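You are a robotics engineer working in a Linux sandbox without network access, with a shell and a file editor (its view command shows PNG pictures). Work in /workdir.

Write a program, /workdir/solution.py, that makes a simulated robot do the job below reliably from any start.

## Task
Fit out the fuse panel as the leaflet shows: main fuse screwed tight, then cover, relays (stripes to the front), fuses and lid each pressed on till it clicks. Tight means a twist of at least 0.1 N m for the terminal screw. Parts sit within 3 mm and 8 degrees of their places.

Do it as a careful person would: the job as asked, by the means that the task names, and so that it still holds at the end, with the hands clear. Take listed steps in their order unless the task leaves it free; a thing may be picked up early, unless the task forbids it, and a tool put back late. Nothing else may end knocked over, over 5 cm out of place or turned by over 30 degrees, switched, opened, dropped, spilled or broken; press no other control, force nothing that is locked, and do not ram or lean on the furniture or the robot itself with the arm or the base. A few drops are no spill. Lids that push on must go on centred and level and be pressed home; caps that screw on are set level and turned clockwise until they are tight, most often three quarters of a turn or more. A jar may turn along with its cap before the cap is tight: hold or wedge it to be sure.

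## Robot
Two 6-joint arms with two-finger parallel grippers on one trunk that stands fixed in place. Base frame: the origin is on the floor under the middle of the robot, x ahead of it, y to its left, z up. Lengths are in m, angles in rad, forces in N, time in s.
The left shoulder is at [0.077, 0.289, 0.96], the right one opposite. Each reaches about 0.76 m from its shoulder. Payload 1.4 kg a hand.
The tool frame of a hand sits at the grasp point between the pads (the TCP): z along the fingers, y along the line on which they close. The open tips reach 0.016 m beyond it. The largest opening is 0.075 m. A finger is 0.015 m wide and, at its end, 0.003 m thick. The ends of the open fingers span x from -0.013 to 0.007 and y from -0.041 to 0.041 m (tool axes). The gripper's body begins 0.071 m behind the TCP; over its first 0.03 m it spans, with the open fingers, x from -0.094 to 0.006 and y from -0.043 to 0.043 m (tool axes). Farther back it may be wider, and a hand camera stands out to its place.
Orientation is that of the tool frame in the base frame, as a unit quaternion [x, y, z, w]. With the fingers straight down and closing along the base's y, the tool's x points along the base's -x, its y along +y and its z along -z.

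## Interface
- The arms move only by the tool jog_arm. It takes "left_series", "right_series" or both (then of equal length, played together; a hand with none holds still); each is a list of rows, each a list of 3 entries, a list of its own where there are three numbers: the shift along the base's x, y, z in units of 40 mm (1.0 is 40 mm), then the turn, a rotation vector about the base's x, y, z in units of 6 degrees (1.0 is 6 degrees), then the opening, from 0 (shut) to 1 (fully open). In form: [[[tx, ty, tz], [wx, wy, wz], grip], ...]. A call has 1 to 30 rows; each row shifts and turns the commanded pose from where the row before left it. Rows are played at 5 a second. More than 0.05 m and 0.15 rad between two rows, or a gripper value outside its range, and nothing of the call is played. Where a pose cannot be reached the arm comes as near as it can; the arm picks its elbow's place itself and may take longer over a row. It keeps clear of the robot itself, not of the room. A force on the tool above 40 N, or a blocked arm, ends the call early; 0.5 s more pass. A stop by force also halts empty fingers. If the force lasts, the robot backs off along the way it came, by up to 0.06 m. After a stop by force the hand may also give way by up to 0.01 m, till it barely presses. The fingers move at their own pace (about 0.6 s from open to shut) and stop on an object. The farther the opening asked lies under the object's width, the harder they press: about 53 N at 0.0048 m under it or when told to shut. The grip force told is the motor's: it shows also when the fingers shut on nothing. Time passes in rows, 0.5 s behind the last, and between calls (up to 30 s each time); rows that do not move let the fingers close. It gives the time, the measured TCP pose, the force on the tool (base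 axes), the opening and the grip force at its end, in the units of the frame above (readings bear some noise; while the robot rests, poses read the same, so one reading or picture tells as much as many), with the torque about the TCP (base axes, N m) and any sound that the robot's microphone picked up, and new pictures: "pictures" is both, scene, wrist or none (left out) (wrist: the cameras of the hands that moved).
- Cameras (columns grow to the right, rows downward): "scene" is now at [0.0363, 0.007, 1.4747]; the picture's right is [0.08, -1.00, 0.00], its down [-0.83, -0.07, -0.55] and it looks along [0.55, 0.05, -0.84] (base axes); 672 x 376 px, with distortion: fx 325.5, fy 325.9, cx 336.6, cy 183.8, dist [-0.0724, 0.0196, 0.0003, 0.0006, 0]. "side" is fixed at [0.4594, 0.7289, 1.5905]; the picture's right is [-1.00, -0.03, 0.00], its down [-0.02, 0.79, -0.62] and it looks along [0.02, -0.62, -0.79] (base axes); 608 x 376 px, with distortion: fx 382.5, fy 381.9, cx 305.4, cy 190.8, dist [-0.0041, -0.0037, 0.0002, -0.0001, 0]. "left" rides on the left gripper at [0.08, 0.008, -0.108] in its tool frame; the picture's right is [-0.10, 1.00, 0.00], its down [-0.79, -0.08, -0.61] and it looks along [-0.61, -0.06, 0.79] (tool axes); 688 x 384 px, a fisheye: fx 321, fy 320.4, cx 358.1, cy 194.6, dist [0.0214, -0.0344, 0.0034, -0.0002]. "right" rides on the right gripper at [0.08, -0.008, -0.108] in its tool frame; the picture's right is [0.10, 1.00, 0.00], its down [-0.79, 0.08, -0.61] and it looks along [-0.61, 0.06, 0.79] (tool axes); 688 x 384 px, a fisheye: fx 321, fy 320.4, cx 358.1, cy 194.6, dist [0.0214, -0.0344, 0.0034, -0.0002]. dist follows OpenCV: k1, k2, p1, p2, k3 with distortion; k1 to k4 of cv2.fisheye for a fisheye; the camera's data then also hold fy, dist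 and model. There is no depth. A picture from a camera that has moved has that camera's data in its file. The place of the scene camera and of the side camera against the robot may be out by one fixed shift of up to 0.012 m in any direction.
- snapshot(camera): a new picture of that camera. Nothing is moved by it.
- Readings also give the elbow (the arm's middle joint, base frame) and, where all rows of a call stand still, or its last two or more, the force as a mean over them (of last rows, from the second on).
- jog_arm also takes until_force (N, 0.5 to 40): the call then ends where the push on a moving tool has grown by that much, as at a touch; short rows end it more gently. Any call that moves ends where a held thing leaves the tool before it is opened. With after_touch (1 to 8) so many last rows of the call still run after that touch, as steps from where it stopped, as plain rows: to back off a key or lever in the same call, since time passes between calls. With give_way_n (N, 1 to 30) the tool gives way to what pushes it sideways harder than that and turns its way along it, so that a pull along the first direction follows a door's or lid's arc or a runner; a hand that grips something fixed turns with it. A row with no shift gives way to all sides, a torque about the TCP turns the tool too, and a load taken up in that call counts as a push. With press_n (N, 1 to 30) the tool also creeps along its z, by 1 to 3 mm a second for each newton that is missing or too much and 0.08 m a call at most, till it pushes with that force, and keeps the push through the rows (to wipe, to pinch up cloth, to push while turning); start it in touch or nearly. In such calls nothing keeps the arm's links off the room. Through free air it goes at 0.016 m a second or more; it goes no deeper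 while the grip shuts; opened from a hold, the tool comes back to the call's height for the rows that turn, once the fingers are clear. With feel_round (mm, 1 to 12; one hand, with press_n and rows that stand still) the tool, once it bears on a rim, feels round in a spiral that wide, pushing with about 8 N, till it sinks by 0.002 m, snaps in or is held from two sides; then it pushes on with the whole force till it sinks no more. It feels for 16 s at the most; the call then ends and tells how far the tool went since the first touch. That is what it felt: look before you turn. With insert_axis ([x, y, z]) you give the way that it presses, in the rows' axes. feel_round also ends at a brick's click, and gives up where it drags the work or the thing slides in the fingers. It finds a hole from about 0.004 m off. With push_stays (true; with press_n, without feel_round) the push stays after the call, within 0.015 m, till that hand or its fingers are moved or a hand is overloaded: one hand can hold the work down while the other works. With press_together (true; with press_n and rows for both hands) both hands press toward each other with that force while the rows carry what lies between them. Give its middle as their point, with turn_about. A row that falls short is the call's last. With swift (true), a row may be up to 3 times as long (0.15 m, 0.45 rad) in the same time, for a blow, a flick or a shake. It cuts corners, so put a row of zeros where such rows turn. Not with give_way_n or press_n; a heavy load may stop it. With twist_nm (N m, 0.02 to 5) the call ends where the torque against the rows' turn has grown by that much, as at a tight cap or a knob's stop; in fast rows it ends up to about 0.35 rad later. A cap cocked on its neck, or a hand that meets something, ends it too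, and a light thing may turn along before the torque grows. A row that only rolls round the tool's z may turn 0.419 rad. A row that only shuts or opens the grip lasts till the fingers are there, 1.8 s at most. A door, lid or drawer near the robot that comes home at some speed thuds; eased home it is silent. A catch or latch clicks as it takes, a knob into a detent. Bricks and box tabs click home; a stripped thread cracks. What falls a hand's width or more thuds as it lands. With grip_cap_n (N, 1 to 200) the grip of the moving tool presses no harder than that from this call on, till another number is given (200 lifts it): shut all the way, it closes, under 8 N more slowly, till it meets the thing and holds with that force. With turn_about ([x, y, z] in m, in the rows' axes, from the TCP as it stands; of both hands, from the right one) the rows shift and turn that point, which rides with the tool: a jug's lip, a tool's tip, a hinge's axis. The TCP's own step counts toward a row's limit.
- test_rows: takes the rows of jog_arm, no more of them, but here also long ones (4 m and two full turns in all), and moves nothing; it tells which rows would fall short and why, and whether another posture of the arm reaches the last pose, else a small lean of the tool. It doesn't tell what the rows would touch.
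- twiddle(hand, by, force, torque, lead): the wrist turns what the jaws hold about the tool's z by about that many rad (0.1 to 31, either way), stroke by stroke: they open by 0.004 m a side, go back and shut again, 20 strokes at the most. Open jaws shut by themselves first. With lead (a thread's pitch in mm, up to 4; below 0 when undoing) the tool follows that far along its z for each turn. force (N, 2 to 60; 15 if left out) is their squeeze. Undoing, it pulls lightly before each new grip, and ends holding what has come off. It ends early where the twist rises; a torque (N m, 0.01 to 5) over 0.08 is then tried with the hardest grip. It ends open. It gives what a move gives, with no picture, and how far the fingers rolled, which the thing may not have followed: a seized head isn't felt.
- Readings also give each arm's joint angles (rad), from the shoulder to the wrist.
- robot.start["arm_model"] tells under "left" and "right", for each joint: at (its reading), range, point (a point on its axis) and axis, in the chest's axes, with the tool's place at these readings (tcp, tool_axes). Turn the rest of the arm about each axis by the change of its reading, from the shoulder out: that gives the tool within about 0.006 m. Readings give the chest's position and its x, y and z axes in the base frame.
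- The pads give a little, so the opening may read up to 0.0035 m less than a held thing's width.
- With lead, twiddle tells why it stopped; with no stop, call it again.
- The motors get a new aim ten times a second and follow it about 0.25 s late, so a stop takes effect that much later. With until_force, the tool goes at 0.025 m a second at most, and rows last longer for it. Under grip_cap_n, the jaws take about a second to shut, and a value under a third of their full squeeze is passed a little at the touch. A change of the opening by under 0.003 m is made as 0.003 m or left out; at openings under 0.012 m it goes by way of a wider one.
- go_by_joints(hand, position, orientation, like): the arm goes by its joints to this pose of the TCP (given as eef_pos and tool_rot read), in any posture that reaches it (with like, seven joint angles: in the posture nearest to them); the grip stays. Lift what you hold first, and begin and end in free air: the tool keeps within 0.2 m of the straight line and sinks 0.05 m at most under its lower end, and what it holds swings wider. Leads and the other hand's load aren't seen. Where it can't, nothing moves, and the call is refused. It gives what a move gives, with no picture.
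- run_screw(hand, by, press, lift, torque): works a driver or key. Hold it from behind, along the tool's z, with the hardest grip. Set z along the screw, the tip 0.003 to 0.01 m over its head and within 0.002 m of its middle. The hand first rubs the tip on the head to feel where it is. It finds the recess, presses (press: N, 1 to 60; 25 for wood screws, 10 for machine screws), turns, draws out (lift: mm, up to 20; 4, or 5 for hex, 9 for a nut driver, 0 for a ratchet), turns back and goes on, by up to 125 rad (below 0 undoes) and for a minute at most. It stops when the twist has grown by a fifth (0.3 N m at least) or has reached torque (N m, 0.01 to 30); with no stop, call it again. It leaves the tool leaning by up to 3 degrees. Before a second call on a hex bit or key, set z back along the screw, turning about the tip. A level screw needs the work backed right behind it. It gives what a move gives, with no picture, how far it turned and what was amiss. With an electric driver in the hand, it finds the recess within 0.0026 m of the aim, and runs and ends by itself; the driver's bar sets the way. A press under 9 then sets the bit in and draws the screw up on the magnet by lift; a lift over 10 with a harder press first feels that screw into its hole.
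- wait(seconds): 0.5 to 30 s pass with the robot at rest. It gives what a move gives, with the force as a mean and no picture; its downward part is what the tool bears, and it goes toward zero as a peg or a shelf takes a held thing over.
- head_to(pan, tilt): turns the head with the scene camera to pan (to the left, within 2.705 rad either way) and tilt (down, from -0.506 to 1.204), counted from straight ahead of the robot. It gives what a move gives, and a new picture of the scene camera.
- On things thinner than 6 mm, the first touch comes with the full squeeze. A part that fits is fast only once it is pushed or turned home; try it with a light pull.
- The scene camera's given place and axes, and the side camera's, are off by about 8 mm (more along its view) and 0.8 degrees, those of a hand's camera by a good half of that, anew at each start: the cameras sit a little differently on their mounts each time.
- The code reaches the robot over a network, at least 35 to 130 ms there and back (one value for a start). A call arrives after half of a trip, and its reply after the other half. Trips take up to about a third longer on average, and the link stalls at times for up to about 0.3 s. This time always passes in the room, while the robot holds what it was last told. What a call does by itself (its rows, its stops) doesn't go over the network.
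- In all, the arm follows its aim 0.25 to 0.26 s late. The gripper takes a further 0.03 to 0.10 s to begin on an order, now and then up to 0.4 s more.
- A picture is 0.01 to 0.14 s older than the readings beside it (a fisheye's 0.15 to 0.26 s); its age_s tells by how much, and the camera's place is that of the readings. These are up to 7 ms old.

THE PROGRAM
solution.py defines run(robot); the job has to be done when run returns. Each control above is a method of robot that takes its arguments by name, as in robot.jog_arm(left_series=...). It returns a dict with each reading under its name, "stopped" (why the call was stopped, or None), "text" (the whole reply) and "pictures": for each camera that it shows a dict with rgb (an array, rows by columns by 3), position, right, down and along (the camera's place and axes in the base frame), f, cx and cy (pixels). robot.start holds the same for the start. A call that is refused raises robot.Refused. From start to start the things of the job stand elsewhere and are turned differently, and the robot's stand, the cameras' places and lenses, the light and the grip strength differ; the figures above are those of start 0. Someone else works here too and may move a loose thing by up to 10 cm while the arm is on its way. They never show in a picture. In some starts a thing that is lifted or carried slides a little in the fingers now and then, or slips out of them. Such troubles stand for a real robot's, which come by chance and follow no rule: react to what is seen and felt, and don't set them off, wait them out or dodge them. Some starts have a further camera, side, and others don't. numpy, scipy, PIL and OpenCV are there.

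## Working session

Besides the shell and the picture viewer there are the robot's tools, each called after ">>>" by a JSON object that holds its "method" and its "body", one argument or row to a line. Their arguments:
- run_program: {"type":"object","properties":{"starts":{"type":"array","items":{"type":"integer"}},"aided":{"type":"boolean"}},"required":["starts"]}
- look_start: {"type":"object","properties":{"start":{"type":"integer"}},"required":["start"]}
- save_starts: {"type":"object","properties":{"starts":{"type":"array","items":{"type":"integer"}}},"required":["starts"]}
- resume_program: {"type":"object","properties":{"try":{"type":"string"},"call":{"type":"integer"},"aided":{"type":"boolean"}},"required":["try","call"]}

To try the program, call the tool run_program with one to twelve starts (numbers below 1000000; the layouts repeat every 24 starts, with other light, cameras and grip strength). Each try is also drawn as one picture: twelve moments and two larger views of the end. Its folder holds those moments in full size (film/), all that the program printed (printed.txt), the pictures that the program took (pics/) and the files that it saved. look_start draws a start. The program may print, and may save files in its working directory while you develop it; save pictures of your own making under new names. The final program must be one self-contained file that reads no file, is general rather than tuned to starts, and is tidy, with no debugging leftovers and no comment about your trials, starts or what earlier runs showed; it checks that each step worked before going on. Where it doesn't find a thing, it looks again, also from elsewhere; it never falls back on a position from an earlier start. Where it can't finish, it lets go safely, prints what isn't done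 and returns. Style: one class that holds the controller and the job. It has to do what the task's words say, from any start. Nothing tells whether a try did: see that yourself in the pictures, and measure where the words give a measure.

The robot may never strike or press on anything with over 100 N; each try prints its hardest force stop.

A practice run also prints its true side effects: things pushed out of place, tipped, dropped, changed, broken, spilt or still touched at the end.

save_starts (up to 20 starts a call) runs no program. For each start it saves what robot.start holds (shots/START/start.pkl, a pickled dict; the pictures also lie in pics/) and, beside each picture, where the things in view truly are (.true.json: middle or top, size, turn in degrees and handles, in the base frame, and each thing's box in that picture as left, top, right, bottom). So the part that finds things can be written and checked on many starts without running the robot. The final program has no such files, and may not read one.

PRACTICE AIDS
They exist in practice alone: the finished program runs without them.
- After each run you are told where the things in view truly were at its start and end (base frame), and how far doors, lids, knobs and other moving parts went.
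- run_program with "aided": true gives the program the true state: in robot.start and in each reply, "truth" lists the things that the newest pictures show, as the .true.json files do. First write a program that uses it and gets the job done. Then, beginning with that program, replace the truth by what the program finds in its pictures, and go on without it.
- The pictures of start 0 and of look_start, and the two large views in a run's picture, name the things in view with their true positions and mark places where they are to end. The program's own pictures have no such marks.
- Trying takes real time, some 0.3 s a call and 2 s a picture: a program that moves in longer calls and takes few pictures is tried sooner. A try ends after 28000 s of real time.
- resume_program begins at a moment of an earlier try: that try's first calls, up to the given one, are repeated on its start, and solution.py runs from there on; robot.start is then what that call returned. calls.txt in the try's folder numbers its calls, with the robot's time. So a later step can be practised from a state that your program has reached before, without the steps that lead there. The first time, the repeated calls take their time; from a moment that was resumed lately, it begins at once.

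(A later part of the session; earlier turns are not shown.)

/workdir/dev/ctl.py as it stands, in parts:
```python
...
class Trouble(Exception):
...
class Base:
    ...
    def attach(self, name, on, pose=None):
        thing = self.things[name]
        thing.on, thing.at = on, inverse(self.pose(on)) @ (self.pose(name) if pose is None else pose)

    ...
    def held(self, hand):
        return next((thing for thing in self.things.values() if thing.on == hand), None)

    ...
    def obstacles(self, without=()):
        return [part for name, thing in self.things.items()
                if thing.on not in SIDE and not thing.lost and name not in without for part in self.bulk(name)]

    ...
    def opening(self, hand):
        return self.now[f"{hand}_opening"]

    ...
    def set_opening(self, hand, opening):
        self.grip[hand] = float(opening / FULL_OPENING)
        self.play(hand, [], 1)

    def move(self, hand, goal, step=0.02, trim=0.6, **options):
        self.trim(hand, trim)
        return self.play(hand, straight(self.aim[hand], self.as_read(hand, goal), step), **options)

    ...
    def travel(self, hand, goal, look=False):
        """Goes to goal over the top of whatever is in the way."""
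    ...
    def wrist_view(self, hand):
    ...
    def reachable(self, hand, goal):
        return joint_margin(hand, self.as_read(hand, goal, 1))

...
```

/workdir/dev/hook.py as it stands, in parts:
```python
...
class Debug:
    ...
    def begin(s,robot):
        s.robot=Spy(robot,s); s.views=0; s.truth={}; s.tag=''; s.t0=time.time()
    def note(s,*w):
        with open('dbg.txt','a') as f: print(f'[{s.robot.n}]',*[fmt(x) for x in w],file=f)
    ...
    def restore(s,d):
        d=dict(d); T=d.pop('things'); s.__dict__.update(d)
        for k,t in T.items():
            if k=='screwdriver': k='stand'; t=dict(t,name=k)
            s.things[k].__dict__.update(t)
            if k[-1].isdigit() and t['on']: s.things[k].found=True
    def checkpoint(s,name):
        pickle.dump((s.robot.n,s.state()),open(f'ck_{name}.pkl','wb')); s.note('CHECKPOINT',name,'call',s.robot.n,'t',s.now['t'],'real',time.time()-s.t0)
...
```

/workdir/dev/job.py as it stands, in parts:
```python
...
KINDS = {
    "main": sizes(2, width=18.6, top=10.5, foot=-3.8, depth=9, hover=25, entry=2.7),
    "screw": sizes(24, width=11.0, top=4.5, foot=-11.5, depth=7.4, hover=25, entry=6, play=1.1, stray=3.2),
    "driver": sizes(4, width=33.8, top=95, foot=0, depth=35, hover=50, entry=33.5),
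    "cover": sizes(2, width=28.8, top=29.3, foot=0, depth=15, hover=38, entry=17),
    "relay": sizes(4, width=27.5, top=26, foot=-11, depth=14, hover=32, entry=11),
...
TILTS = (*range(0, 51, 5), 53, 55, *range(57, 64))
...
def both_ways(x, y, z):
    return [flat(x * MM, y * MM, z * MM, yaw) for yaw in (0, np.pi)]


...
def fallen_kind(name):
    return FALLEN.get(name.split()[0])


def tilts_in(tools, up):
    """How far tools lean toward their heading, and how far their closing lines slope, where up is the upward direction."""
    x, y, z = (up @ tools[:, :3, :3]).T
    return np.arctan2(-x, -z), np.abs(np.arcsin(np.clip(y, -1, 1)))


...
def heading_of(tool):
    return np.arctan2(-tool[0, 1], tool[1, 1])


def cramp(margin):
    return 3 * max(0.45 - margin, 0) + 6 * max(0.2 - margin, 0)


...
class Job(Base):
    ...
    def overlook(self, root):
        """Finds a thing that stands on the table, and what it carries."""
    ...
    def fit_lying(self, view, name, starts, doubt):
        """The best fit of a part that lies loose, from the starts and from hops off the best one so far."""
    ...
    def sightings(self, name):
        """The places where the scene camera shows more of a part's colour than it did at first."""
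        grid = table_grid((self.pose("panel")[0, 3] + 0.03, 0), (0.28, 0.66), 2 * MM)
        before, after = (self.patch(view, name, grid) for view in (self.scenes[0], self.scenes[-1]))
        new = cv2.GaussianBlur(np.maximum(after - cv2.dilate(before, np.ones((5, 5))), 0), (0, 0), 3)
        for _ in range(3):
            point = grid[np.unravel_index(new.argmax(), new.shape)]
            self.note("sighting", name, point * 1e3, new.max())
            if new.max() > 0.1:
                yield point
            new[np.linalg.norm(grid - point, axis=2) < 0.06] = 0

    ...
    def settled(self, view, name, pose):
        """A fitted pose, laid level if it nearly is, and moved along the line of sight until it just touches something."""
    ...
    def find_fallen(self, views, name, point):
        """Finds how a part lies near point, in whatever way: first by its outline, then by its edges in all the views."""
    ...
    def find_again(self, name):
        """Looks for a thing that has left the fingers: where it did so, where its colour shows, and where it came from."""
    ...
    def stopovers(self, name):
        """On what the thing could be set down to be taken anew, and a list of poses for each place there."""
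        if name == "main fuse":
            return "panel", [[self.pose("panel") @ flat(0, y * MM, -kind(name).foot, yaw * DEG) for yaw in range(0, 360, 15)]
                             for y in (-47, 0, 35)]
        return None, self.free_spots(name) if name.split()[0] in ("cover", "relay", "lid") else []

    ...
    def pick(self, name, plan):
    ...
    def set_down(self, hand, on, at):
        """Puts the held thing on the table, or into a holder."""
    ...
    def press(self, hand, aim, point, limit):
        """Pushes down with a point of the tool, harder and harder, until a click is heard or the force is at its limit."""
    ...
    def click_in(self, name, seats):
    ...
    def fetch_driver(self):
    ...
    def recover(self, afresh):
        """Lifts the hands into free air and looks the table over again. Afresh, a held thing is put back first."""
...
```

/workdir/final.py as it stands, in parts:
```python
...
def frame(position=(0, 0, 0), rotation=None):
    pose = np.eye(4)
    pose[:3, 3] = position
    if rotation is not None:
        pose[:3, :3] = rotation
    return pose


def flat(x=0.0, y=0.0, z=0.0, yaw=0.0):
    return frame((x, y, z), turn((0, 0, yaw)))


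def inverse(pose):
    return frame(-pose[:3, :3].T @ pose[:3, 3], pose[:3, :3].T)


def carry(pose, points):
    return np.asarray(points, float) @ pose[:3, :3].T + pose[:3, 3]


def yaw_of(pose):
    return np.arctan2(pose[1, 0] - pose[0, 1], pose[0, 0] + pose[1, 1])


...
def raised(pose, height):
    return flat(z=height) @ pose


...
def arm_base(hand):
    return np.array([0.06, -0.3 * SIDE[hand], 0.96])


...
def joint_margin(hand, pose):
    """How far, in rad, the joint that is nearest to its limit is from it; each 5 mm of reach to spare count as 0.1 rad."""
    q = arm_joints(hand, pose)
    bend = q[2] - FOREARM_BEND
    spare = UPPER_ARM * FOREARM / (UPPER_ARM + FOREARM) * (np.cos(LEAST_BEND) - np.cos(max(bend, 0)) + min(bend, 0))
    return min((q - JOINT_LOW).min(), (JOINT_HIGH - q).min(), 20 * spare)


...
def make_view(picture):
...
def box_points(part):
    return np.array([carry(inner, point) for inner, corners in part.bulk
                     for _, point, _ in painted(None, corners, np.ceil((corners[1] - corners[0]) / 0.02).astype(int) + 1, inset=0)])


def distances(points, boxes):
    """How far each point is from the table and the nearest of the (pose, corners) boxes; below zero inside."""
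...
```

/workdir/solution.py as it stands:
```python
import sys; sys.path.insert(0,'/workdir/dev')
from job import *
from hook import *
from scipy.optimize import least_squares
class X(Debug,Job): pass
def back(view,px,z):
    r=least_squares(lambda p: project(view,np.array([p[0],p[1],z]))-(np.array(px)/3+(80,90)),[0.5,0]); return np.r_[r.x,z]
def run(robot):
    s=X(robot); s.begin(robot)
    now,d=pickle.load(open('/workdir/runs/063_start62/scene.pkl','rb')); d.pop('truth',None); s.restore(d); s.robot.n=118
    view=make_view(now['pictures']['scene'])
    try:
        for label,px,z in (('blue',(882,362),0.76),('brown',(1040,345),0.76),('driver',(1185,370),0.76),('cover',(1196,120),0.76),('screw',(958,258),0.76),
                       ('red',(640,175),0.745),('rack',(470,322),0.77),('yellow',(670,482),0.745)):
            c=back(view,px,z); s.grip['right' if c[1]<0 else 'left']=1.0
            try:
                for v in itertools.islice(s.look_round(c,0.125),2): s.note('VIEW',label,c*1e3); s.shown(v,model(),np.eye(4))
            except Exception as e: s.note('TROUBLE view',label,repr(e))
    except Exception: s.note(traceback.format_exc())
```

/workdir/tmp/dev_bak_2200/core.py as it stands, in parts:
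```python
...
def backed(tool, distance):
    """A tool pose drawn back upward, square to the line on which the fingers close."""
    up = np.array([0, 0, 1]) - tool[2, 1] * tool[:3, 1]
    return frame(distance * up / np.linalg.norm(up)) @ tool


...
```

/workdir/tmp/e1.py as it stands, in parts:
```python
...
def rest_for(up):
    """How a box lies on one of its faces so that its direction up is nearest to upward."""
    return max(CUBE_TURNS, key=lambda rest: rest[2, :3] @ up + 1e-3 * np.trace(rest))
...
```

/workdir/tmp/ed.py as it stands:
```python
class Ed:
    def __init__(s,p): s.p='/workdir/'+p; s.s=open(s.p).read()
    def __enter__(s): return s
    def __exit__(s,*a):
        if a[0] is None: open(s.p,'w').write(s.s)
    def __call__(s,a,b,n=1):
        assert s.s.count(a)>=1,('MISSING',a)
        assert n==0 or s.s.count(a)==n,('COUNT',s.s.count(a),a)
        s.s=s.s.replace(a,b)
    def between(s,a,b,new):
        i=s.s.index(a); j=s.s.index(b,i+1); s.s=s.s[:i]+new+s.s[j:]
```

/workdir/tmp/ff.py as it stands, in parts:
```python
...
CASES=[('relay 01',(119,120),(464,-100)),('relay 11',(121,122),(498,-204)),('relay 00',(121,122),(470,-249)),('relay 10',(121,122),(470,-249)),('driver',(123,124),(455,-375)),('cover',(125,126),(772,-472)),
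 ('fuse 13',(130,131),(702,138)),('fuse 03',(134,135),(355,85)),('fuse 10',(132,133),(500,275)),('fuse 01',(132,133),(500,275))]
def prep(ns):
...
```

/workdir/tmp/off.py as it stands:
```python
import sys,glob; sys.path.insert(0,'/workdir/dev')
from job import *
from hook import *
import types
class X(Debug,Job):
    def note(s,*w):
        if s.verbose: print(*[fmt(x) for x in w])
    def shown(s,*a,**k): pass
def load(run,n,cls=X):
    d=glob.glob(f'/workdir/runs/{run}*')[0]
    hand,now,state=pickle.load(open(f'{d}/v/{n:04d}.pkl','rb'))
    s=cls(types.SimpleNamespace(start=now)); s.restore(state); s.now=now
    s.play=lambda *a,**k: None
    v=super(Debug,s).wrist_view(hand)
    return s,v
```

```bash
cd /workdir && cat > tmp/e3.py <<'EOF'
import sys; sys.path.insert(0,'/workdir/tmp')
from ed import Ed
with Ed('dev/job.py') as e:
    e('''    def sight(self, hand, name, learn=True, span=0.02):
        """Makes sure of where a thing is, from close by. A picture that surprises is taken again: the arm may have shaken."""
        root = self.root(name)
''','''    def sight_fallen(self, view, name):
        thing = self.things[name]
        fit = self.fit_lying(view, name, [thing.at], np.array([3, 2]))
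        if fit.match < 0.4:
            thing.found = False
            raise Trouble(f"the {name} does not lie where it was seen")
        thing.at = self.settled(view, name, fit.pose)

    def sight(self, hand, name, learn=True, span=0.02):
        """Makes sure of where a thing is, from close by. A picture that surprises is taken again: the arm may have shaken."""
        if self.things[name].fallen:
            return self.sight_fallen(self.wrist_view(hand), name)
        root = self.root(name)
''')
    e('''    def roomy(self, option, tool, boxes):''','''    def any_grasps(self, name, pose, seat):
        """The grasps from all round with which an arm can take a fallen part at pose and tip it as it is at seat."""
        grasps, widths, pasts = fallen_kind(name).grasps
        (tilts, slopes), (tipped, askew) = (tilts_in(grasps, end[2, :3]) for end in (pose, seat))
        usable = (np.abs(np.array([tilts, tipped]) - 11 * DEG).max(0) < 52 * DEG) & (slopes < 30 * DEG) & (askew < 4 * DEG)
        boxes, options = self.obstacles([name]), []
        for hand, k in itertools.product(SIDE, np.flatnonzero(usable)):
            tool = pose @ grasps[k]
            if joint_margin(hand, tool) > -0.3:
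                margin = min(self.reachable(hand, backed(tool, lift)) for lift in (0, 0.05))
                option = SimpleNamespace(hand=hand, grasp=grasps[k], hold=grasps[k], tilt=tilts[k], skew=0, margin=margin,
                                         widths=widths[k] + np.array([-5, 3.5]) * MM, opening=widths[k] + 11 * MM,
                                         cost=cramp(margin) + abs(tilts[k] - 15 * DEG) / 2 + slopes[k] - 60 * pasts[k] + 1)
                if margin > 0.04 and self.roomy(option, tool, boxes):
                    options.append(option)
        return sorted(options, key=lambda option: option.cost)

    def roomy(self, option, tool, boxes):''')
    e.between('    def stopovers(self, name):','    # ------------------------------------------------------------ taking, setting','''    def stopovers(self, name):
        """On what the thing could be set down to be taken anew, and a list of poses for each place there."""
        holder = self.things[name].origin[0]
        if name == "main fuse":
            return "panel", [[self.pose("panel") @ flat(0, y * MM, -kind(name).foot, yaw * DEG) for yaw in range(0, 360, 15)]
                             for y in (-47, 0, 35)]
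        if holder in (None, "relay rack"):
            return None, self.free_spots(name)
        holes = [thing.origin[1] for thing in self.things.values() if kind_word(thing.name) == kind_word(name) and thing.origin[0] == holder]
        taken = [thing.at[:3, 3] for thing in self.things.values() if thing.on == holder]
        return holder, [[self.pose(holder) @ hole @ flat(yaw=yaw * DEG) for yaw in range(0, 360, 180 if holder == "fuse rack" else 15)]
                        for hole in holes if all(np.linalg.norm(hole[:3, 3] - point) > 0.01 for point in taken)]

    def free_spots(self, name, rest=np.eye(4)):
        """Places on the table, the handiest first, where a thing could lie as rest turns it: a list of poses for each."""
        panel, points = self.pose("panel"), carry(rest, box_points(self.things[name].model))
        rest = frame(-np.r_[(points.min(0) + points.max(0))[:2] / 2, points[:, 2].min()]) @ rest
        spots = table_grid(panel[:3, 3], (0.16, 0.5), 0.02).reshape(-1, 3)
        columns = [(pose, corners + [[0, 0, -1], [0, 0, 1]]) for pose, corners in self.obstacles([name, "leaflet"])]
        room = distances(spots + (0, 0, 0.2), columns) - np.hypot(*np.ptp(points, axis=0)[:2]) / 2
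        base = min((arm_base(hand) for hand in SIDE), key=lambda base: np.linalg.norm(base - self.pose(name)[:3, 3]))
        away = (spots - base)[:, :2]
        cost = np.linalg.norm(spots - self.pose(name)[:3, 3], axis=1) + 2 * np.abs(np.hypot(*away.T) - 0.5) - 3 * np.minimum(room, 0.04)
        return [[flat(*spots[k], np.arctan2(*away[k, ::-1]) + yaw * DEG) @ rest for yaw in range(0, 360, 30)]
                for k in np.argsort(cost) if room[k] > 0.012][:60:3]

    def plan_via(self, name, grasps, holder, places, onward):
        """A plan that sets the thing down at one of the places, such that onward finds a plan from there; or None."""
        plans = []
        for poses in places if grasps else ():
            for stopover in poses:
                first = self.plan(name, self.pose(name), [stopover], grasps)
                second = first and onward(stopover)
                if second:
                    plans.append((first.cost + second.cost, first))
            if len(plans) > 8:
                break
        return bound_for(holder, min(plans, key=lambda plan: plan[0])[1]) if plans else None

    def plan_stopover(self, name, seats):
        """A plan that sets the thing down, nearer or turned, so that it can go on from there to a seat."""
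        pose, boxes = self.pose(name), self.obstacles([name])
        rough = {"cover": (range(-50, 51, 10), (0, 11 * MM, 22 * MM)), "main fuse": ((0, 45, -45, 56, -56, 67, -67), (0,))}
        grasps = self.grasps(name, pose, TILTS[4:], *rough[name]) if name in rough else self.grasps(name, pose)
        grasps = list(itertools.islice((option for option in grasps if self.roomy(option, pose @ option.grasp, boxes)), 8))
        return self.plan_via(name, grasps, *self.stopovers(name), lambda stopover: self.plan(name, stopover, seats))

    def plan_righting(self, name, seats):
        """The next move toward standing a fallen part up: to a place where it stands, or else onto its side, or else to a handier place."""
        (holder, uprights), here = self.stopovers(name), self.pose(name)
        sides = [self.free_spots(name, rest)[:10] for rest in fallen_kind(name).sides]

        def toward(places, pose):
            return places and self.plan(name, pose, sum(places, []), self.any_grasps(name, pose, places[0][0]))

        def upright(pose):
            return bound_for(holder, toward(uprights, pose)) or seats and bound_for("panel", toward([seats], pose), final=True)

        def aside(pose):
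            return bound_for(None, next(filter(None, (toward(places, pose) for places in sides)), None))

        def via(choices, onward):
            plans = (self.plan_via(name, self.any_grasps(name, here, places[0][0])[:24], None, places, onward) for places in choices if places)
            return next(filter(None, plans), None)

        return upright(here) or via(sides, upright) or via([self.free_spots(name, rest_for(here[2, :3]))[:10]], aside)

''')
    e('''def kind(name):
    return KINDS[name.split()[0]]
''','''def kind_word(name):
    return name.split()[0]


def kind(name):
    return KINDS[kind_word(name)]


def bound_for(holder, plan, final=False):
    """A plan, told on what its seat lies and whether the part is to stay there."""
    return plan and SimpleNamespace(**vars(plan), holder=holder, final=final)
''')
    e('FALLEN.get(name.split()[0])','FALLEN.get(kind_word(name))')
    # pick
    e('''        hand, size = plan.hand, kind(name)
''','''        hand, size, thing = plan.hand, kind(name), self.things[name]
        depth = 0.03 if thing.fallen else size.depth
''')
    e('''        self.travel(hand, tool @ flat(z=-0.075) if name == "driver" else raised(tool, size.depth + 0.022), look=True)''',
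      '''        self.travel(hand, tool @ flat(z=-0.075) if thing.on == "stand" else backed(tool, depth + 0.022), look=True)''')
    e('''raised(self.pose(name) @ plan.grasp, min(size.depth + 3 * MM, 0.018))''','''backed(self.pose(name) @ plan.grasp, min(depth + 3 * MM, 0.018))''')
    e('''raised(self.pose(name) @ plan.grasp, height))
                         for height in np.linspace(min(size.depth, 0.015)''','''backed(self.pose(name) @ plan.grasp, height))
                         for height in np.linspace(min(depth, 0.015)''')
    e('''        thing, at = self.things[name], inverse(plan.hold''','''        at = inverse(plan.hold''')
    e('''thing.tilt, thing.slid = plan.tilt, False''','''thing.tilt, thing.slid = plan.tilt, thing.fallen''')
    e('''    def centre_on(self, hand, name, grasp):''','''    def take(self, name, plan):
        self.things[name].goal = SimpleNamespace(final=plan.final, on=plan.holder, at=inverse(self.pose(plan.holder)) @ plan.seat)
        self.pick(name, plan)

    def centre_on(self, hand, name, grasp):''')
    e('''        name = self.held(hand).name
        self.attach(name, on, pose)
        self.set_opening(hand, min(self.opening(hand) + (6.5 if kind(name) is KINDS["screw"] else 10) * MM, FULL_OPENING))
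        self.move(hand, raised(self.tool(hand), kind(name).depth + 8 * MM), 0.01, trim=1, look=look)
''','''        thing = self.held(hand)
        size, rise = kind(thing.name), 0.05 if thing.fallen else kind(thing.name).depth + 8 * MM
        self.attach(thing.name, on, pose)
        thing.fallen = thing.fallen and on is None
        self.set_opening(hand, min(self.opening(hand) + (6.5 if size is KINDS["screw"] else 10) * MM, FULL_OPENING))
        self.move(hand, raised(self.tool(hand), rise), 0.01, trim=1, look=look)
''')
    e('''                raise Trouble(f"the {thing.name} sticks in the {on}")
''','''                raise Trouble(f"the {thing.name} sticks in the {on}")
            thing.found = thing.name[-1].isdigit()
''')
    e.between('    def fetch(self, name, seats):','    def press(self, hand','''    def stand_up(self, name, seats=()):
        """Finds a part that has left the fingers and sets it upright, or else takes it so that it can go on one of the seats."""
        thing = self.things[name]
        for _ in range(9):
            if thing.on in SIDE and not thing.goal.final:
                self.set_down(thing.on, thing.goal.on, thing.goal.at)
            if thing.lost or thing.fallen and thing.on is None and not thing.found:
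                self.find_again(name)
            if not thing.fallen or thing.on in SIDE:
                return
            if thing.found:
                plan = self.plan_righting(name, list(seats))
                if not plan:
                    break
                self.take(name, plan)
        raise Trouble(f"no grasp stands the {name} up")

    def fetch(self, name, seats):
        """Takes the thing so that it can go on one of the panel's seats, and tells with which hand and on which."""
        thing, places = self.things[name], [self.pose("panel") @ seat for seat in seats]
        for _ in range(8):
            if thing.lost or thing.fallen:
                self.stand_up(name, places if kind_word(name) == "fuse" else ())
            if thing.on in SIDE and thing.goal.final:
                seat = thing.goal.at
                if kind_word(name) != "screw":
                    # Should the rest go amiss, the next attempt puts the part back and takes it anew.
                    thing.goal = SimpleNamespace(final=False, on=thing.home[0], at=thing.home[1])
                return thing.on, seat
            if thing.on in SIDE:
                self.set_down(thing.on, thing.goal.on, thing.goal.at)
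            if not self.things[self.root(name)].found:
                self.overlook(self.root(name))
            # A thing that lies askew is first set down where it comes to rest level.
            plan = (thing.askew and self.plan_stopover(name, places) or bound_for("panel", self.plan(name, self.pose(name), places), final=True)
                    or self.plan_stopover(name, places))
            if not plan:
                break
            self.take(name, plan)
        raise Trouble(f"no grasp takes the {name} to its place")

''')
    e('''        for _ in range(5):
            if driver.on in SIDE:
''','''        for _ in range(5):
            if driver.lost or driver.fallen:
                self.stand_up("driver")
            if driver.on in SIDE:
''')
    e('''            if driver.lost:
                self.find_again("driver")
''','')
    e('''        if driver.on != "stand":
            hand = driver.on if driver.on in SIDE else self.fetch_driver()
            self.set_down(hand, "stand", flat(0, 0, 6 * MM, yaw_of(driver.home[1])))
''','''        if driver.lost or driver.fallen:
            self.stand_up("driver")
        if driver.on in SIDE:
            self.set_down(driver.on, "stand", flat(0, 0, 6 * MM, yaw_of(driver.home[1])))
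''')
    e('''        for count in range(5):
            try:
                if count:
                    self.recover(count == 2)''','''        for count in range(7):
            try:
                if count:
                    self.recover(count % 3 == 2)''')
EOF
python tmp/e3.py; cat > tmp/fp.py <<'EOF'
from ff import *
import os
if not os.path.exists('fallen.pkl'):
    R={}
    for name,ns,p in CASES:
        if name=='relay 10': continue
        s,views=prep(ns); s.verbose=False; s.find_fallen(views,name,np.r_[np.array(p)*MM,TABLE]); R[name]=s.things[name].at
    pickle.dump(R,open('fallen.pkl','wb'))
R=pickle.load(open('fallen.pkl','rb'))
def desc(s,name,p):
    T=s.pose(name)@p.grasp; U=p.seat@p.hold
    return f"{p.hand} pick tilt {p.tilt/DEG:.0f} head {heading_of(T)/DEG:.0f} m{p.margin:.2f} w{p.widths[0]/MM+5:.0f} -> {p.holder} final={p.final} at {p.seat[:3,3]*1e3} up {p.seat[2,:3]} tilt {tilts_in(U[None],np.array([0,0,1.]))[0][0]/DEG:.0f} head {heading_of(U)/DEG:.0f} cost {p.cost:.2f}"
if __name__=='__main__':
  for name in R:
    s,views=prep((134,135)); s.verbose=False
    for k,at in R.items():
        t=s.things[k]; t.on,t.at,t.lost,t.fallen,t.found=None,at,False,True,True
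    seats=[s.pose('panel')@x for x in both_ways(24,81,0)] if name.startswith('fuse') else []
    print(name,s.pose(name)[:3,3]*1e3,s.pose(name)[2,:3])
    for k in range(5):
        t0=time.time(); p=s.plan_righting(name,seats)
        if not p: print('   NONE',f'{time.time()-t0:.0f}s'); break
        print('  ',desc(s,name,p),f'{time.time()-t0:.0f}s',flush=True)
        s.attach(name,p.holder,p.seat)
        if p.seat[2,2]>0.99: break
EOF
cd tmp; time python fp.py
```

```text
relay 01 [ 465.14 -114.45  758.58] [-0.01  0.98 -0.19]
   right pick tilt 4 head 94 m0.57 w28 -> None final=False at [446.02  -5.18 753.75] up [0.00 1.00 0.00] tilt 15 head 98 cost 0.45 12s
   left pick tilt 50 head -82 m0.77 w28 -> None final=False at [425.00  22.00 751.00] up [0.00 0.00 1.00] tilt -40 head -139 cost 0.65 1s
relay 11 [ 506.15 -228.18  752.92] [-0.89  0.10  0.45]
   right pick tilt 28 head -14 m1.11 w28 -> None final=False at [ 505.00 -438.00  751.00] up [0.00 0.00 1.00] tilt -35 head -107 cost 0.55 1s
relay 00 [ 474.06 -277.77  753.75] [ 0.00 -1.00  0.00]
   right pick tilt 15 head -68 m0.61 w28 -> None final=False at [ 569.32 -352.18  753.75] up [ 0.00 -1.00  0.00] tilt 15 head 53 cost 0.34 14s
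   right pick tilt 50 head 53 m0.70 w28 -> None final=False at [ 485.00 -438.00  751.00] up [0.00 0.00 1.00] tilt -40 head -108 cost 0.65 1s
driver [ 409.32 -382.59  752.53] [ 0.08 -0.99  0.11]
   NONE 1s
cover [ 782.67 -472.19  769.30] [ 0.00  0.00 -1.00]
   NONE 0s
fuse 13 [708.42 134.34 744.35] [ 0.00 -1.00  0.00]
   NONE 0s
fuse 03 [362.36  85.11 744.35] [ 0.00 -1.00  0.00]
   left pick tilt -35 head -149 m0.34 w28 -> fuse rack final=False at [502.93 245.22 766.00] up [0.00 0.00 1.00] tilt 55 head -68 cost 1.86 0s
fuse 10 [498.50 251.52 770.91] [-0.12  0.97  0.19]
   left pick tilt 9 head -65 m0.68 w28 -> None final=False at [447.45  45.66 744.35] up [0.00 1.00 0.00] tilt 20 head 56 cost 1.27 16s
   left pick tilt -30 head -124 m0.33 w28 -> fuse rack final=False at [458.54 226.96 766.00] up [0.00 0.00 1.00] tilt 60 head -68 cost 1.85 0s
fuse 01 [487.67 295.02 776.13] [-0.02 -0.60  0.80]
   left pick tilt 48 head -66 m0.60 w28 -> None final=False at [486.39 437.83 744.35] up [ 0.00 -1.00  0.00] tilt -5 head 108 cost 1.42 12s
   left pick tilt -30 head 108 m0.25 w28 -> fuse rack final=False at [502.93 245.22 766.00] up [0.00 0.00 1.00] tilt 60 head -68 cost 2.10 0s
real	2m52.679s
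user	2m55.268s
sys	0m0.156s
```

```bash
cd /workdir && cat > tmp/e4.py <<'EOF'
import sys; sys.path.insert(0,'/workdir/tmp')
from ed import Ed
with Ed('dev/job.py') as e:
    e('''        holder, seat = thing.origin
        thing.lost = True
''','''        holder, seat = thing.origin
''')
    e('''        raise Trouble(f"the {name} is lost")''','''        thing.lost = True
        raise Trouble(f"the {name} is lost")''')
    e('''if other not in (name, "leaflet")
''','''if other not in (name, "leaflet") and not thing.lost
''')
with Ed('dev/ctl.py') as e:
    e('''and name not in ("leaflet",) for''','''and name != "leaflet" and not thing.lost for''')
with Ed('dev/hook.py') as e:
    e("if k not in('robot','now','things','t0')}","if k not in('robot','now','things','t0','scenes')}")
EOF
python tmp/e4.py; ls runs/063_start62/pics | grep scene; cat runs/063_start62/pics/004_scene.json | head -c 600; echo; cat dev/exp_drop.py; grep -n "thing.lost\|\.lost" dev/*.py | head -40
```

```text
000_scene.json
000_scene.png
002_scene.json
002_scene.png
148_scene.json
148_scene.png

# practice only: lets parts go on their way, to collect pictures of how fallen parts lie
import sys; sys.path.insert(0,'/workdir/dev')
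from job import *
from hook import *
rng=np.random.default_rng(5)
class Dropped(BaseException): pass
class X(Debug,Job):
    def travel(s,hand,goal,look=False):
        if not s.held(hand): return super().travel(hand,goal,look)
        real=s.robot
        class P:
            def jog_arm(_,**kw):
                rows=kw[f'{hand}_series']; k=int(rng.integers(0,max(len(rows)-3,1)*0.75+1))
                g=min((s.opening(hand)+0.012)/0.075,1)
                rows=[[a,b,c if i<k else g] for i,(a,b,c) in enumerate(rows[:k+2])]+[[[0,0,0],[0,0,0],g]]*2
                s.now=real.jog_arm(**{f'{hand}_series':rows}); s.grip[hand]=g
                s.aim[hand]=nudged(s.reading(hand),s.sag[hand])
                th=s.held(hand); s.attach(th.name,None); th.lost=True
                s.note('DROP',th.name,'row',k,'of',len(kw[f'{hand}_series']),s.pose(th.name)[:3,3]*1e3)
                raise Dropped
        s.robot=P(); P.n=real.n
        try: super().travel(hand,goal,look)
        finally: s.robot=real
    def next_of(s,word,colour): return next(n for n,t in s.things.items() if n.startswith(word+' ') and n[-1].isdigit() and colour_of(t.model)==colour and not t.lost)
    def go(s):
        s.get_ready()
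        steps=list(s.steps())
        for k in (8,9,10,11,7,2,4,12,13,14,15,16,17,18,19):
            try: steps[k][1]()
            except Dropped: pass
            except Exception as e:
                s.note('TROUBLE',k,traceback.format_exc())
                if not isinstance(e,Trouble): raise
                for h in SIDE:
                    if s.tool(h)[2,3]<TABLE+0.12: s.move(h,raised(s.tool(h),0.04),trim=1)
        for h in SIDE: s.park(h)
        s.now=s.robot.head_to(pan=0.0,tilt=0.95); T=list(s.last_truth); s.tell('')
        pickle.dump((s.now,s.state()),open('scene.pkl','wb'))
        s.now=s.robot.snapshot(camera='side') if 'side' in s.robot.start['pictures'] else s.now
        T+=s.last_truth
        done=[]
        for t in sorted(T,key=lambda t:-t['centre'][1]):
            c=np.array(t['centre'])
            if any(w in t['name'] for w in('holder','lid','tray','leaflet','panel','main','stand')) or c[2]<0.7 or any(np.linalg.norm((c-d)[:2])<0.06 for d in done): continue
            done.append(c)
            try:
                for v in itertools.islice(s.look_round(c,0.14),2): s.note('VIEW',t['name'],c); s.shown(v,model(),np.eye(4))
            except Exception as e: s.note('TROUBLE view',e)
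def run(robot):
    s=X(robot); s.begin(robot)
    try: s.go()
    except Exception: s.note(traceback.format_exc())
    s.checkpoint('end')
dev/ctl.py:79:                if thing.on not in SIDE and not thing.lost and name not in without for part in self.bulk(name)]
dev/ctl.py:221:            if thing.on is None and not (thing.lost or thing.fallen) and (thing.surveyed is None or name not in ("panel", "leaflet")):
dev/ctl.py:235:                and name != "leaflet" and not thing.lost for planes in solids_of(thing.model, self.pose(name), -0.5 * MM)]
dev/exp_drop.py:18:                th=s.held(hand); s.attach(th.name,None); th.lost=True
dev/exp_drop.py:24:    def next_of(s,word,colour): return next(n for n,t in s.things.items() if n.startswith(word+' ') and n[-1].isdigit() and colour_of(t.model)==colour and not t.lost)
dev/job.py:112:        blockers = [planes for other, thing in self.things.items() if other not in (name, "leaflet") and not thing.lost
dev/job.py:205:            if spots and other != name and not thing.lost:
dev/job.py:331:                    thing.lost = False
dev/job.py:335:                thing.lost = False
dev/job.py:337:        thing.lost = True
dev/job.py:372:            thing.lost = True
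dev/job.py:695:            if thing.lost or thing.fallen and thing.on is None and not thing.found:
dev/job.py:710:            if thing.lost or thing.fallen:
dev/job.py:834:            if driver.lost or driver.fallen:
dev/job.py:971:        if driver.lost or driver.fallen:cat: runs/063_start62/pics/004_scene.json: No such file or directory
```

```bash
cd /workdir && cat runs/063_start62/pics/002_scene.json; cat > dev/exp_bed.py <<'EOF'
# practice only: recovers parts that lie about in the state of try 063
import sys,json; sys.path.insert(0,'/workdir/dev')
from job import *
from hook import *
class X(Debug,Job): pass
def scene(n):
    p=f'/workdir/runs/063_start62/pics/{n}_scene'; d=json.load(open(p+'.json')); d['rgb']=cv2.imread(p+'.png')[:,:,::-1]; d.setdefault('model','pinhole'); return make_view(d)
def bed(s):
    now,d=pickle.load(open('/workdir/runs/063_start62/scene.pkl','rb')); d.pop('truth',None); s.restore(d)
    s.scenes=[scene('002'),make_view(now['pictures']['scene'])]
    for k in ('fuse 00','fuse 02','fuse 11','relay 10'):
        t=s.things[k]; t.on,t.at=t.origin; t.lost=False
def run(robot):
    s=X(robot); s.begin(robot); bed(s); s.robot.n=118
    for name,seats in (('relay 11',both_ways(-24,-70,0)[:1]),('fuse 03',both_ways(24,81,0))):
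        s.note('=====',name,s.now['t'])
        for k in range(2):
            try:
                if k: s.recover(False)
                s.click_in(name,seats); break
            except Exception as e:
                s.note('TROUBLE',traceback.format_exc())
                if not isinstance(e,Trouble): return
    s.checkpoint('end')
EOF
cat > tmp/fs.py <<'EOF'
from off import *
import exp_bed
now,d=pickle.load(open('/workdir/runs/063_start62/scene.pkl','rb'))
s,v=load('064',119); exp_bed.bed(s)
for n,t in s.things.items():
    if t.lost and fallen_kind(n): print(n,s.pose(n)[:3,3]*1e3); list(s.sightings(n))
EOF
cd tmp && python fs.py
```

```text
{"position": [0.0397, 0.0001, 1.478], "right": [0.0008, -1.0, 0.0], "down": [-0.8138, -0.0007, -0.5812], "along": [0.5812, 0.0005, -0.8138], "f": 309.1, "cx": 336.6, "cy": 183.8, "fy": 309.4, "dist": [-0.0724, 0.0196, 0.0003, 0.0006, 0], "model": "radial", "age_s": 0.027}cover [ 688.86 -394.12  812.59]
sighting cover [ 789.00 -482.00  740.00] 1.00
sighting cover [709.00 142.00 740.00] 0.93
sighting cover [ 463.00 -376.00  740.00] 0.50
driver [ 338.82 -440.25  855.77]
sighting driver [ 789.00 -482.00  740.00] 1.00
sighting driver [709.00 142.00 740.00] 0.93
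sighting driver [347.00 658.00 740.00] 0.69
fuse 01 [522.86 226.64 818.51]
sighting fuse 01 [519.00 310.00 740.00] 0.76
sighting fuse 01 [ 429.00 -564.00  740.00] 0.0006
sighting fuse 01 [355.00  84.00 740.00] 0.0000
fuse 03 [527.96 223.00 816.48]
sighting fuse 03 [355.00  84.00 740.00] 0.89
sighting fuse 03 [513.00 276.00 740.00] 0.85
sighting fuse 03 [ 421.00 -384.00  740.00] 0.0574
fuse 10 [520.58 192.38 842.46]
sighting fuse 10 [355.00  84.00 740.00] 0.89
sighting fuse 10 [513.00 276.00 740.00] 0.85
sighting fuse 10 [ 421.00 -384.00  740.00] 0.0574
fuse 13 [590.34  91.29 815.66]
sighting fuse 13 [ 789.00 -482.00  740.00] 1.00
sighting fuse 13 [709.00 142.00 740.00] 0.93
sighting fuse 13 [ 463.00 -376.00  740.00] 0.50
relay 00 [562.36 -56.43 838.56]
sighting relay 00 [ 483.00 -274.00  740.00] 0.98
sighting relay 00 [ 485.00 -120.00  740.00] 0.62
sighting relay 00 [ 489.00 -358.00  740.00] 0.62
relay 01 [545.78 -92.40 840.90]
sighting relay 01 [ 477.00 -102.00  740.00] 0.98
sighting relay 01 [ 643.00 -180.00  740.00] 0.0001
sighting relay 01 [ 315.00 -660.00  740.00] 0.00
relay 11 [504.59 -97.94 836.52]
sighting relay 11 [ 513.00 -234.00  740.00] 0.85
sighting relay 11 [ 809.00 -468.00  740.00] 0.80
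sighting relay 11 [ 741.00 -476.00  740.00] 0.59
```

```bash
cd /workdir && sed -i 's/if new.max() > 0.1:/if new.max() > 0.2:/' dev/job.py && cp dev/exp_bed.py solution.py
```

```text
(no output)
```

>>> {"method": "resume_program", "body": {
  "try": "063_start62",
  "call": 118,
  "aided": true
}}

```text
start 62: the program ran to its end; ended at 540 s after 61 calls; force stops 0; side effects: fuse is still touched; fuse is still touched; fuse is still touched; picture: runs/065_start62/film.png
truly, at the start (base frame, m): main fuse middle [0.62, -0.152, 0.763], turned -102.0 degrees; green fuse middle [0.475, 0.329, 0.771], turned -68.0 degrees; yellow fuse middle [0.417, 0.344, 0.771], turned -68.0 degrees; red fuse middle [0.458, 0.244, 0.771], turned -68.0 degrees; orange fuse middle [0.489, 0.295, 0.771], turned -68.0 degrees; blue fuse middle [0.431, 0.31, 0.771], turned -68.0 degrees; orange fuse middle [0.462, 0.362, 0.771], turned -68.0 degrees; yellow fuse middle [0.503, 0.262, 0.771], turned -68.0 degrees; green fuse middle [0.445, 0.277, 0.771], turned -68.0 degrees; blue relay middle [0.449, -0.191, 0.773], turned 175.0 degrees; white relay middle [0.402, -0.127, 0.773], turned -95.0 degrees; white relay middle [0.454, -0.131, 0.773], turned -95.0 degrees; brown relay middle [0.397, -0.186, 0.773], turned -5.0 degrees; terminal cover middle [0.744, -0.316, 0.755], turned -5.0 degrees; fuse panel lid middle [0.635, 0.351, 0.772], turned -81.0 degrees; relay holder middle [0.426, -0.159, 0.753], turned -95.0 degrees
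truly, at the end (base frame, m):
```

```bash
cd /workdir; cat brief.sh; cut -c1-200 runs/065*/dbg.txt | grep -v "likely\|travel room\|shift" | head -150
```

```text
#!/bin/bash
# brief.sh [run-glob] : short form of dbg.txt
d=$(ls -d /workdir/runs/${1:-}* | tail -1); echo $d
grep -E "=====|TROUBLE|FAILED|MOVED|SLID|peck|pick|<<|Error|File|strokes|turned" $d/dbg.txt | grep -v "jog_arm [0-9.]*  stops so" | cut -c1-${2:-170}
[118] ===== relay 11 284.30
[119] locate panel 0.84 426 [ 0.19 -1.43 -1.00] [-0.11  0.01  0.04]
[120] locate panel 0.85 471 [ 0.81 -2.22 -1.41] [-0.19 -0.00 -0.03]
[121] locate panel 0.93 505 [-0.42 -0.52 -0.55] [-0.11  0.05  0.10]
[121] fallen relay 11 []
[121] sighting relay 11 [ 513.00 -234.00  740.00] 0.85
[124] fallen relay 11 [(0.78, 318, [-0.89, 0.09, 0.45]), (0.78, 318, [-0.89, 0.09, 0.45]), (0.78, 317, [-0.89, 0.09, 0.45]), (0.76, 314, [0.92, -0.09, 0.39]), (0.76, 314, [0.92, -0.09, 0.39]), (0.76, 
[124] pick relay 11 right tilt 38.09 heading -13.26 margin 0.94
[125] fit relay 11 0.56 49 [ 0.97 -0.08  0.99  0.02 -2.37 -0.46]
[125] fit relay 11 0.46 39 [ 0.61  0.01  0.41 -0.04 -1.84  0.13]
[125] fit relay 11 0.58 36 [ 0.71  0.01  0.02  0.01  0.20 -0.38]
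[125] fit relay 11 0.36 32 [ 0.06 -0.26  0.05  0.05 -0.20 -0.58]
[125] fit relay 11 0.35 31 [ 0.04 -0.35  0.04  0.04 -0.23 -0.55]
[125] fit relay 11 0.52 32 [-1.59  0.35  0.06 -0.03 -0.05 -3.63]
[125] fit relay 11 0.43 38 [-1.30 -0.25 -0.24  0.43  0.83  3.09]
[125] fit relay 11 0.46 39 [ 0.61  0.01  0.41 -0.04 -1.84  0.13]
[125] fit relay 11 0.58 36 [ 0.71  0.01  0.02  0.01  0.20 -0.38]
[125] fit relay 11 0.36 32 [ 0.06 -0.26  0.05  0.05 -0.20 -0.58]
[125] fit relay 11 0.35 31 [ 0.04 -0.35  0.04  0.04 -0.23 -0.55]
[125] fit relay 11 0.52 32 [-1.59  0.35  0.06 -0.03 -0.05 -3.63]
[125] fit relay 11 0.43 38 [-1.30 -0.25 -0.24  0.43  0.83  3.09]
[126] fit relay 11 0.54 29 [-0.91  1.52 -1.99 -0.22 -0.28  0.09]
[126] fit relay 11 0.48 23 [ 0.96 -0.01 -0.66  0.01  0.11 -0.05]
[126] fit relay 11 0.38 22 [ 0.52 -0.01 -0.39 -0.03  0.20 -0.06]
[126] fit relay 11 0.25 13 [-0.21  0.97  0.62 -0.19  0.05  0.28]
[126] fit relay 11 0.35 19 [ 0.04  0.67 -0.66 -0.00 -0.28  0.52]
[126] fit relay 11 0.41 22 [-0.15  0.41 -0.03 -0.30  0.02 -1.85]
[126] fit relay 11 0.38 21 [-0.15 -0.39 -0.20  0.22 -0.06  1.31]
[126] fit relay 11 0.48 23 [ 0.96 -0.01 -0.66  0.01  0.11 -0.05]
[126] fit relay 11 0.38 22 [ 0.52 -0.01 -0.39 -0.03  0.20 -0.06]
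[126] fit relay 11 0.25 13 [-0.21  0.97  0.62 -0.19  0.05  0.28]
[126] fit relay 11 0.35 19 [ 0.04  0.67 -0.66 -0.00 -0.28  0.52]
[126] fit relay 11 0.41 22 [-0.15  0.41 -0.03 -0.30  0.02 -1.85]
[126] fit relay 11 0.38 21 [-0.15 -0.39 -0.20  0.22 -0.06  1.31]
[128] shut t 346.50 tip [ -63.08 -267.61  -19.82] F [-0.40 -0.16  0.60] M [-0.01 -0.04  0.00] open 27.30 56.40
[128] hold relay 11 [-0.28  0.53  0.29] [-0.22  0.11 -0.13]
[130] fit relay 11 0.43 40 [-0.14  0.01 -0.27 -0.00 -0.01 -0.02]
[130] fit relay 11 0.42 38 [-0.40 -0.01 -4.47 -0.01 -0.03 -0.01]
[130] fit relay 11 0.42 38 [-0.40 -0.01 -4.47 -0.01 -0.03 -0.01]
[130] fit relay 11 0.42 38 [-0.40 -0.01 -4.47 -0.01 -0.03 -0.01]
[131] off seat [ 2.43 -0.35 -0.61] [ 0.06 -0.79 -0.26] F [ 2.10 -1.30  2.60] 355.10
[136] fallen relay 11 [(0.85, 334, [0.01, -0.01, 1.0]), (0.85, 334, [0.01, -0.01, 1.0]), (0.85, 334, [0.01, -0.01, 1.0]), (0.74, 299, [-0.0, -0.01, 1.0]), (0.74, 299, [-0.0, -0.01, 1.0]), (0.74, 299, 
[137] locate relay 11 0.79 86 [ 0.31 -0.62 -0.06] [-0.02  0.00  1.16]
[137] stripe relay 11 [37.30 48.62 42.62 48.60]
[137] pick relay 11 right tilt 35.00 heading 14.43 margin 1.06
[138] locate relay 11 0.80 86 [ 0.60  0.96 -0.22] [ 0.00 -0.05  0.29]
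[139] locate relay 11 0.64 68 [-2.18 -0.74 -0.89] [-0.00 -0.01 -0.13]
[141] shut t 404.70 tip [ -40.64 -218.20   -1.99] F [-0.92 -0.35  1.42] M [-0.02  0.04 -0.05] open 27.00 55.80
[141] hold relay 11 [-0.99 -0.12  0.09] [-0.16 -0.06  0.01]
[143] locate panel 0.64 212 [-1.11  1.78  0.38] [0.05 0.09 0.17]
[143] fit relay 11 0.68 57 [-0.00  0.07  0.77 -0.04  0.03 -0.02]
[143] fit relay 11 0.69 58 [-0.01  0.06  0.79 -0.04  0.03 -0.02]
[143] off seat [ 1.16 -2.45 32.85] [-0.10 -0.04 -0.48] F [ 1.10 -0.30  0.60] 411.30
[144] locate panel 0.62 210 [-1.36  1.38 -0.45] [-0.17  0.05  0.22]
[144] fit relay 11 0.63 53 [ 0.20  0.01 -0.06 -0.04  0.01  0.01]
[144] fit relay 11 0.64 54 [ 0.25  0.03 -0.06 -0.04  0.00  0.01]
[144] off seat [ 0.56 -0.58 15.07] [ 0.16  0.16 -0.19] F [0.50 0.00 0.20] 412.90
[145] locate panel 0.61 215 [-1.57  0.61 -2.83] [-0.24  0.10  0.10]
[145] off seat [ 0.48  1.10 12.00] [ 0.59 -0.14 -0.01] F [-1.50 -1.20  8.20] 415.20
[145] peck [0.00 0.00] [0.00 0.00] [ 0.48  1.10 12.00] ('truth-est', array([-75.84, -58.62, -29.20]), 'tilt', 103, 'est', np.float64(0.5))
[146] locate panel 0.64 222 [-1.51  0.40 -3.02] [-0.30  0.11  0.09]
[146] off seat [-0.49  1.16 11.94] [ 0.59 -0.12  0.17] F [ 0.80 -1.40 10.90] 419.10
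[146] peck [0.00 0.00] [-0.33 -0.77] [-0.49  1.16 11.94] ('truth-est', array([-74.92, -58.50, -29.03]), 'tilt', 103, 'est', np.float64(0.4))
[147] locate panel 0.65 223 [-1.52  0.50 -2.37] [-0.23  0.05  0.11]
[147] off seat [ 0.38 -2.10  8.25] [ 0.18 -0.05  0.16] F [-2.20 -1.50  5.00] 422.00
[147] peck [ 0.00 -0.75] [ 0.01 -1.58] [ 0.38 -2.10  8.25] ('truth-est', array([-75.79, -55.35, -25.88]), 'tilt', 103, 'est', np.float64(0.1))
[149] press 14 t 424.80 tip [-25.27 -70.52  16.49] F [-0.10 -3.50 20.50] M [0.00 0.09 0.03] open 27.00 55.90
[150] press 21 t 426.00 tip [-28.00 -71.83  11.70] F [-1.00 -3.10 22.40] M [ 0.07  0.07 -0.02] open 27.00 56.40
[151]    << jog_arm 427.20  heard: snap
[151] press 28 t 427.20 tip [-29.34 -72.44   7.64] F [ 1.30 -3.20 25.80] M [-0.04  0.00 -0.02] open 27.00 55.60
[154] ===== fuse 03 430.50
[156] locate fuse rack 0.74 107 [-0.15 -1.51 -0.34] [ 0.04 -0.01 -0.30]
[157] locate fuse rack 0.75 363 [-0.02  0.06 -0.49] [ 0.02 -0.05 -0.07]
[158] locate fuse rack 0.79 59 [ 0.08  1.27 -0.13] [-0.06 -0.02  0.50]
[158] fallen fuse 03 [(0.73, 298, [-0.07, 0.99, 0.12]), (0.74, 290, [0.07, -1.0, 0.02]), (0.6, 246, [-0.09, 1.0, -0.05]), (0.6, 245, [0.09, -1.0, -0.05]), (0.6, 244, [0.09, -0.99, -0.06]), (0.59, 241,
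[159] locate fuse rack 0.68 267 [0.32 0.14 0.14] [0.07 0.01 0.07]
[160] locate fuse rack 0.72 351 [-0.47 -2.33  0.10] [ 0.05 -0.03  0.03]
[161] locate fuse rack 0.63 182 [ 0.96  1.03 -0.95] [ 0.04 -0.09 -0.40]
[161] fallen fuse 03 [(0.81, 244, [0.07, -1.0, 0.03]), (0.81, 243, [-0.07, 1.0, 0.03]), (0.81, 243, [-0.07, 1.0, 0.03]), (0.8, 241, [0.07, -1.0, 0.03]), (0.8, 239, [-0.07, 1.0, 0.04]), (0.8, 237, [0.0
[161] pick fuse 03 left tilt -35.00 heading 112.26 margin 0.36
[162] fit fuse 03 0.89 113 [ 1.54 -2.53  0.43  0.09  0.12 -0.00]
[163] fit fuse 03 0.94 103 [-0.12 -1.78  0.61 -0.44 -0.39 -0.01]
[165] shut t 503.70 tip [-67.79 221.16   2.36] F [-0.69 -0.41  1.29] M [ 0.03 -0.02  0.00] open 32.50 55.80
[166] TROUBLE Traceback (most recent call last):
  File "solution.py", line 20, in run
    s.click_in(name,seats); break
    ~~~~~~~~~~^^^^^^^^^^^^
  File "/workdir/dev/job.py", line 751, in click_in
    hand, seat = self.fetch(name, seats)
                 ~~~~~~~~~~^^^^^^^^^^^^^
  File "/workdir/dev/job.py", line 711, in fetch
    self.stand_up(name, places if kind_word(name) == "fuse" else ())
    ~~~~~~~~~~~~~^^^^^^^^^^^^^^^^^^^^^^^^^^^^^^^^^^^^^^^^^^^^^^^^^^^
  File "/workdir/dev/job.py", line 703, in stand_up
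    self.take(name, plan)
    ~~~~~~~~~^^^^^^^^^^^^
  File "/workdir/dev/job.py", line 582, in take
    self.pick(name, plan)
    ~~~~~~~~~^^^^^^^^^^^^
  File "/workdir/dev/job.py", line 568, in pick
    raise Trouble(f"the fingers did not shut on the {name}")
ctl.Trouble: the fingers did not shut on the fuse 03

[169] survey stand [ 0.47 -0.33] 9.53 0.85
[169] survey fuse rack [0.46 0.28] 22.19 0.48
[169] survey relay rack [ 0.43 -0.18] -4.71 0.83
[169] survey tray [ 0.62 -0.17] -17.93 0.64
[169] survey lid [0.64 0.34] 6.00 0.80
[169] pick fuse 03 left tilt 50.00 heading -67.47 margin 0.62
[170] fit fuse 03 0.46 6 [ 0.68  0.20  0.16 -0.04 -0.02  0.05]
[170] fit fuse 03 0.30 7 [-0.18 -0.11 -0.08 -0.06 -0.46 -0.01]
[170] fit fuse 03 0.67 8 [ 0.45  0.35  0.11 -0.07  0.09 -0.01]
[171] fit fuse 03 0.53 8 [-0.87  1.23  0.44 -0.31  0.11 -0.14]
[171] fit fuse 03 0.43 6 [ 0.77 -0.25 -0.02 -0.03 -0.15  0.00]
[171] fit fuse 03 0.18 4 [-0.00 -0.35 -0.08 -0.03 -0.00  0.01]
[171] fit fuse 03 0.41 7 [-2.99 -0.14  0.48 -0.00 -0.25 -0.06]
[171] fit fuse 03 0.41 7 [-0.85  0.22  0.20  0.11 -0.31  0.02]
[171] fit fuse 03 0.37 6 [-1.22  0.79  0.37 -0.22  0.06 -0.12]
[171] fit fuse 03 0.60 9 [ 0.28 -1.33 -0.39  0.14  0.10  0.15]
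[171] fit fuse 03 0.60 6 [-0.31 -0.15 -0.05  0.02 -0.07  0.07]
[171] fit fuse 03 0.44 7 [ 3.74  0.37 -0.61  0.23  0.11  0.04]
[171] fit fuse 03 0.22 2 [ 0.40  0.08 -0.06 -0.00  0.06  0.00]
[171] fit fuse 03 0.64 9 [ 0.57 -0.81 -0.29 -0.05  0.31  0.08]
[171] fit fuse 03 0.64 9 [-0.11  1.02  0.23 -0.40  0.36 -0.14]
[171] fit fuse 03 0.33 4 [ 0.64  0.47 -0.03 -0.09  0.12 -0.03]
[173] shut t 520.70 tip [-68.16 211.80   5.72] F [-0.43  0.06  1.14] M [0.03 0.06 0.00] open 27.50 56.10
[173] hold fuse 03 [-1.04  1.64  0.22] [-0.20 -0.29  0.29]
[176] locate fuse rack 0.44 191 [0.43 1.64 0.67] [ 0.01 -0.26  0.54]
[176] fit fuse 03 0.00 0 [-0.02  0.00  0.01  0.00 -0.00  0.00]
[176] fit fuse 03 0.0172 1 [-0.13 -0.00  0.73  0.00 -0.00  0.00]
[176] fit fuse 03 0.0179 1 [-0.09 -0.00  0.51  0.00 -0.00  0.00]
[176] fit fuse 03 0.0179 1 [-0.09 -0.00  0.51  0.00 -0.00  0.00]
[176] off seat [ 1.20  2.20 31.46] [-0.09  0.04 -0.46] F [0.10 0.00 0.40] 530.70
[177] locate fuse rack 0.49 201 [ 0.47  0.79 -0.09] [ 0.02 -0.16  0.06]
[177] fit fuse 03 0.00 0 [-0.01 -0.00  0.01  0.00 -0.00  0.00]
[177] fit fuse 03 0.00 0 [-0.04 -0.00  0.22  0.00 -0.00  0.00]
[177] fit fuse 03 0.00 0 [-0.04 -0.00  0.22  0.00 -0.00  0.00]
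[177] fit fuse 03 0.00 0 [-0.04 -0.00  0.23  0.00 -0.00  0.00]
[177] off seat [ 0.97  1.22 15.66] [-0.22 -0.13 -0.39] F [-0.90 -2.00  1.10] 533.60
[178] locate fuse rack 0.52 210 [-1.28  0.88 -1.09] [ 0.16 -0.00 -0.16]
[178] off seat [-0.77  0.82 10.28] [ 0.25 -0.18  0.46] F [-0.90 -1.10  6.60] 537.10
[178] peck [0.00 0.00] [0.00 0.00] [-0.77  0.82 10.28] ('truth-est', array([-1.28, 15.76, -8.99]), 'tilt', 0, 'est', np.float64(0.2))
[179] off seat [-0.67  4.89 10.90] [ 2.98 -0.03  0.59] F [-0.50 -1.10  6.70] 540.20
[179] TROUBLE Traceback (most recent call last):
  File "solution.py", line 20, in run
    s.click_in(name,seats); break
    ~~~~~~~~~~^^^^^^^^^^^^
  File "/workdir/dev/job.py", line 751, in click_in
    hand, seat = self.fetch(name, seats)
                 ~~~~~~~~~~^^^^^^^^^^^^^
```

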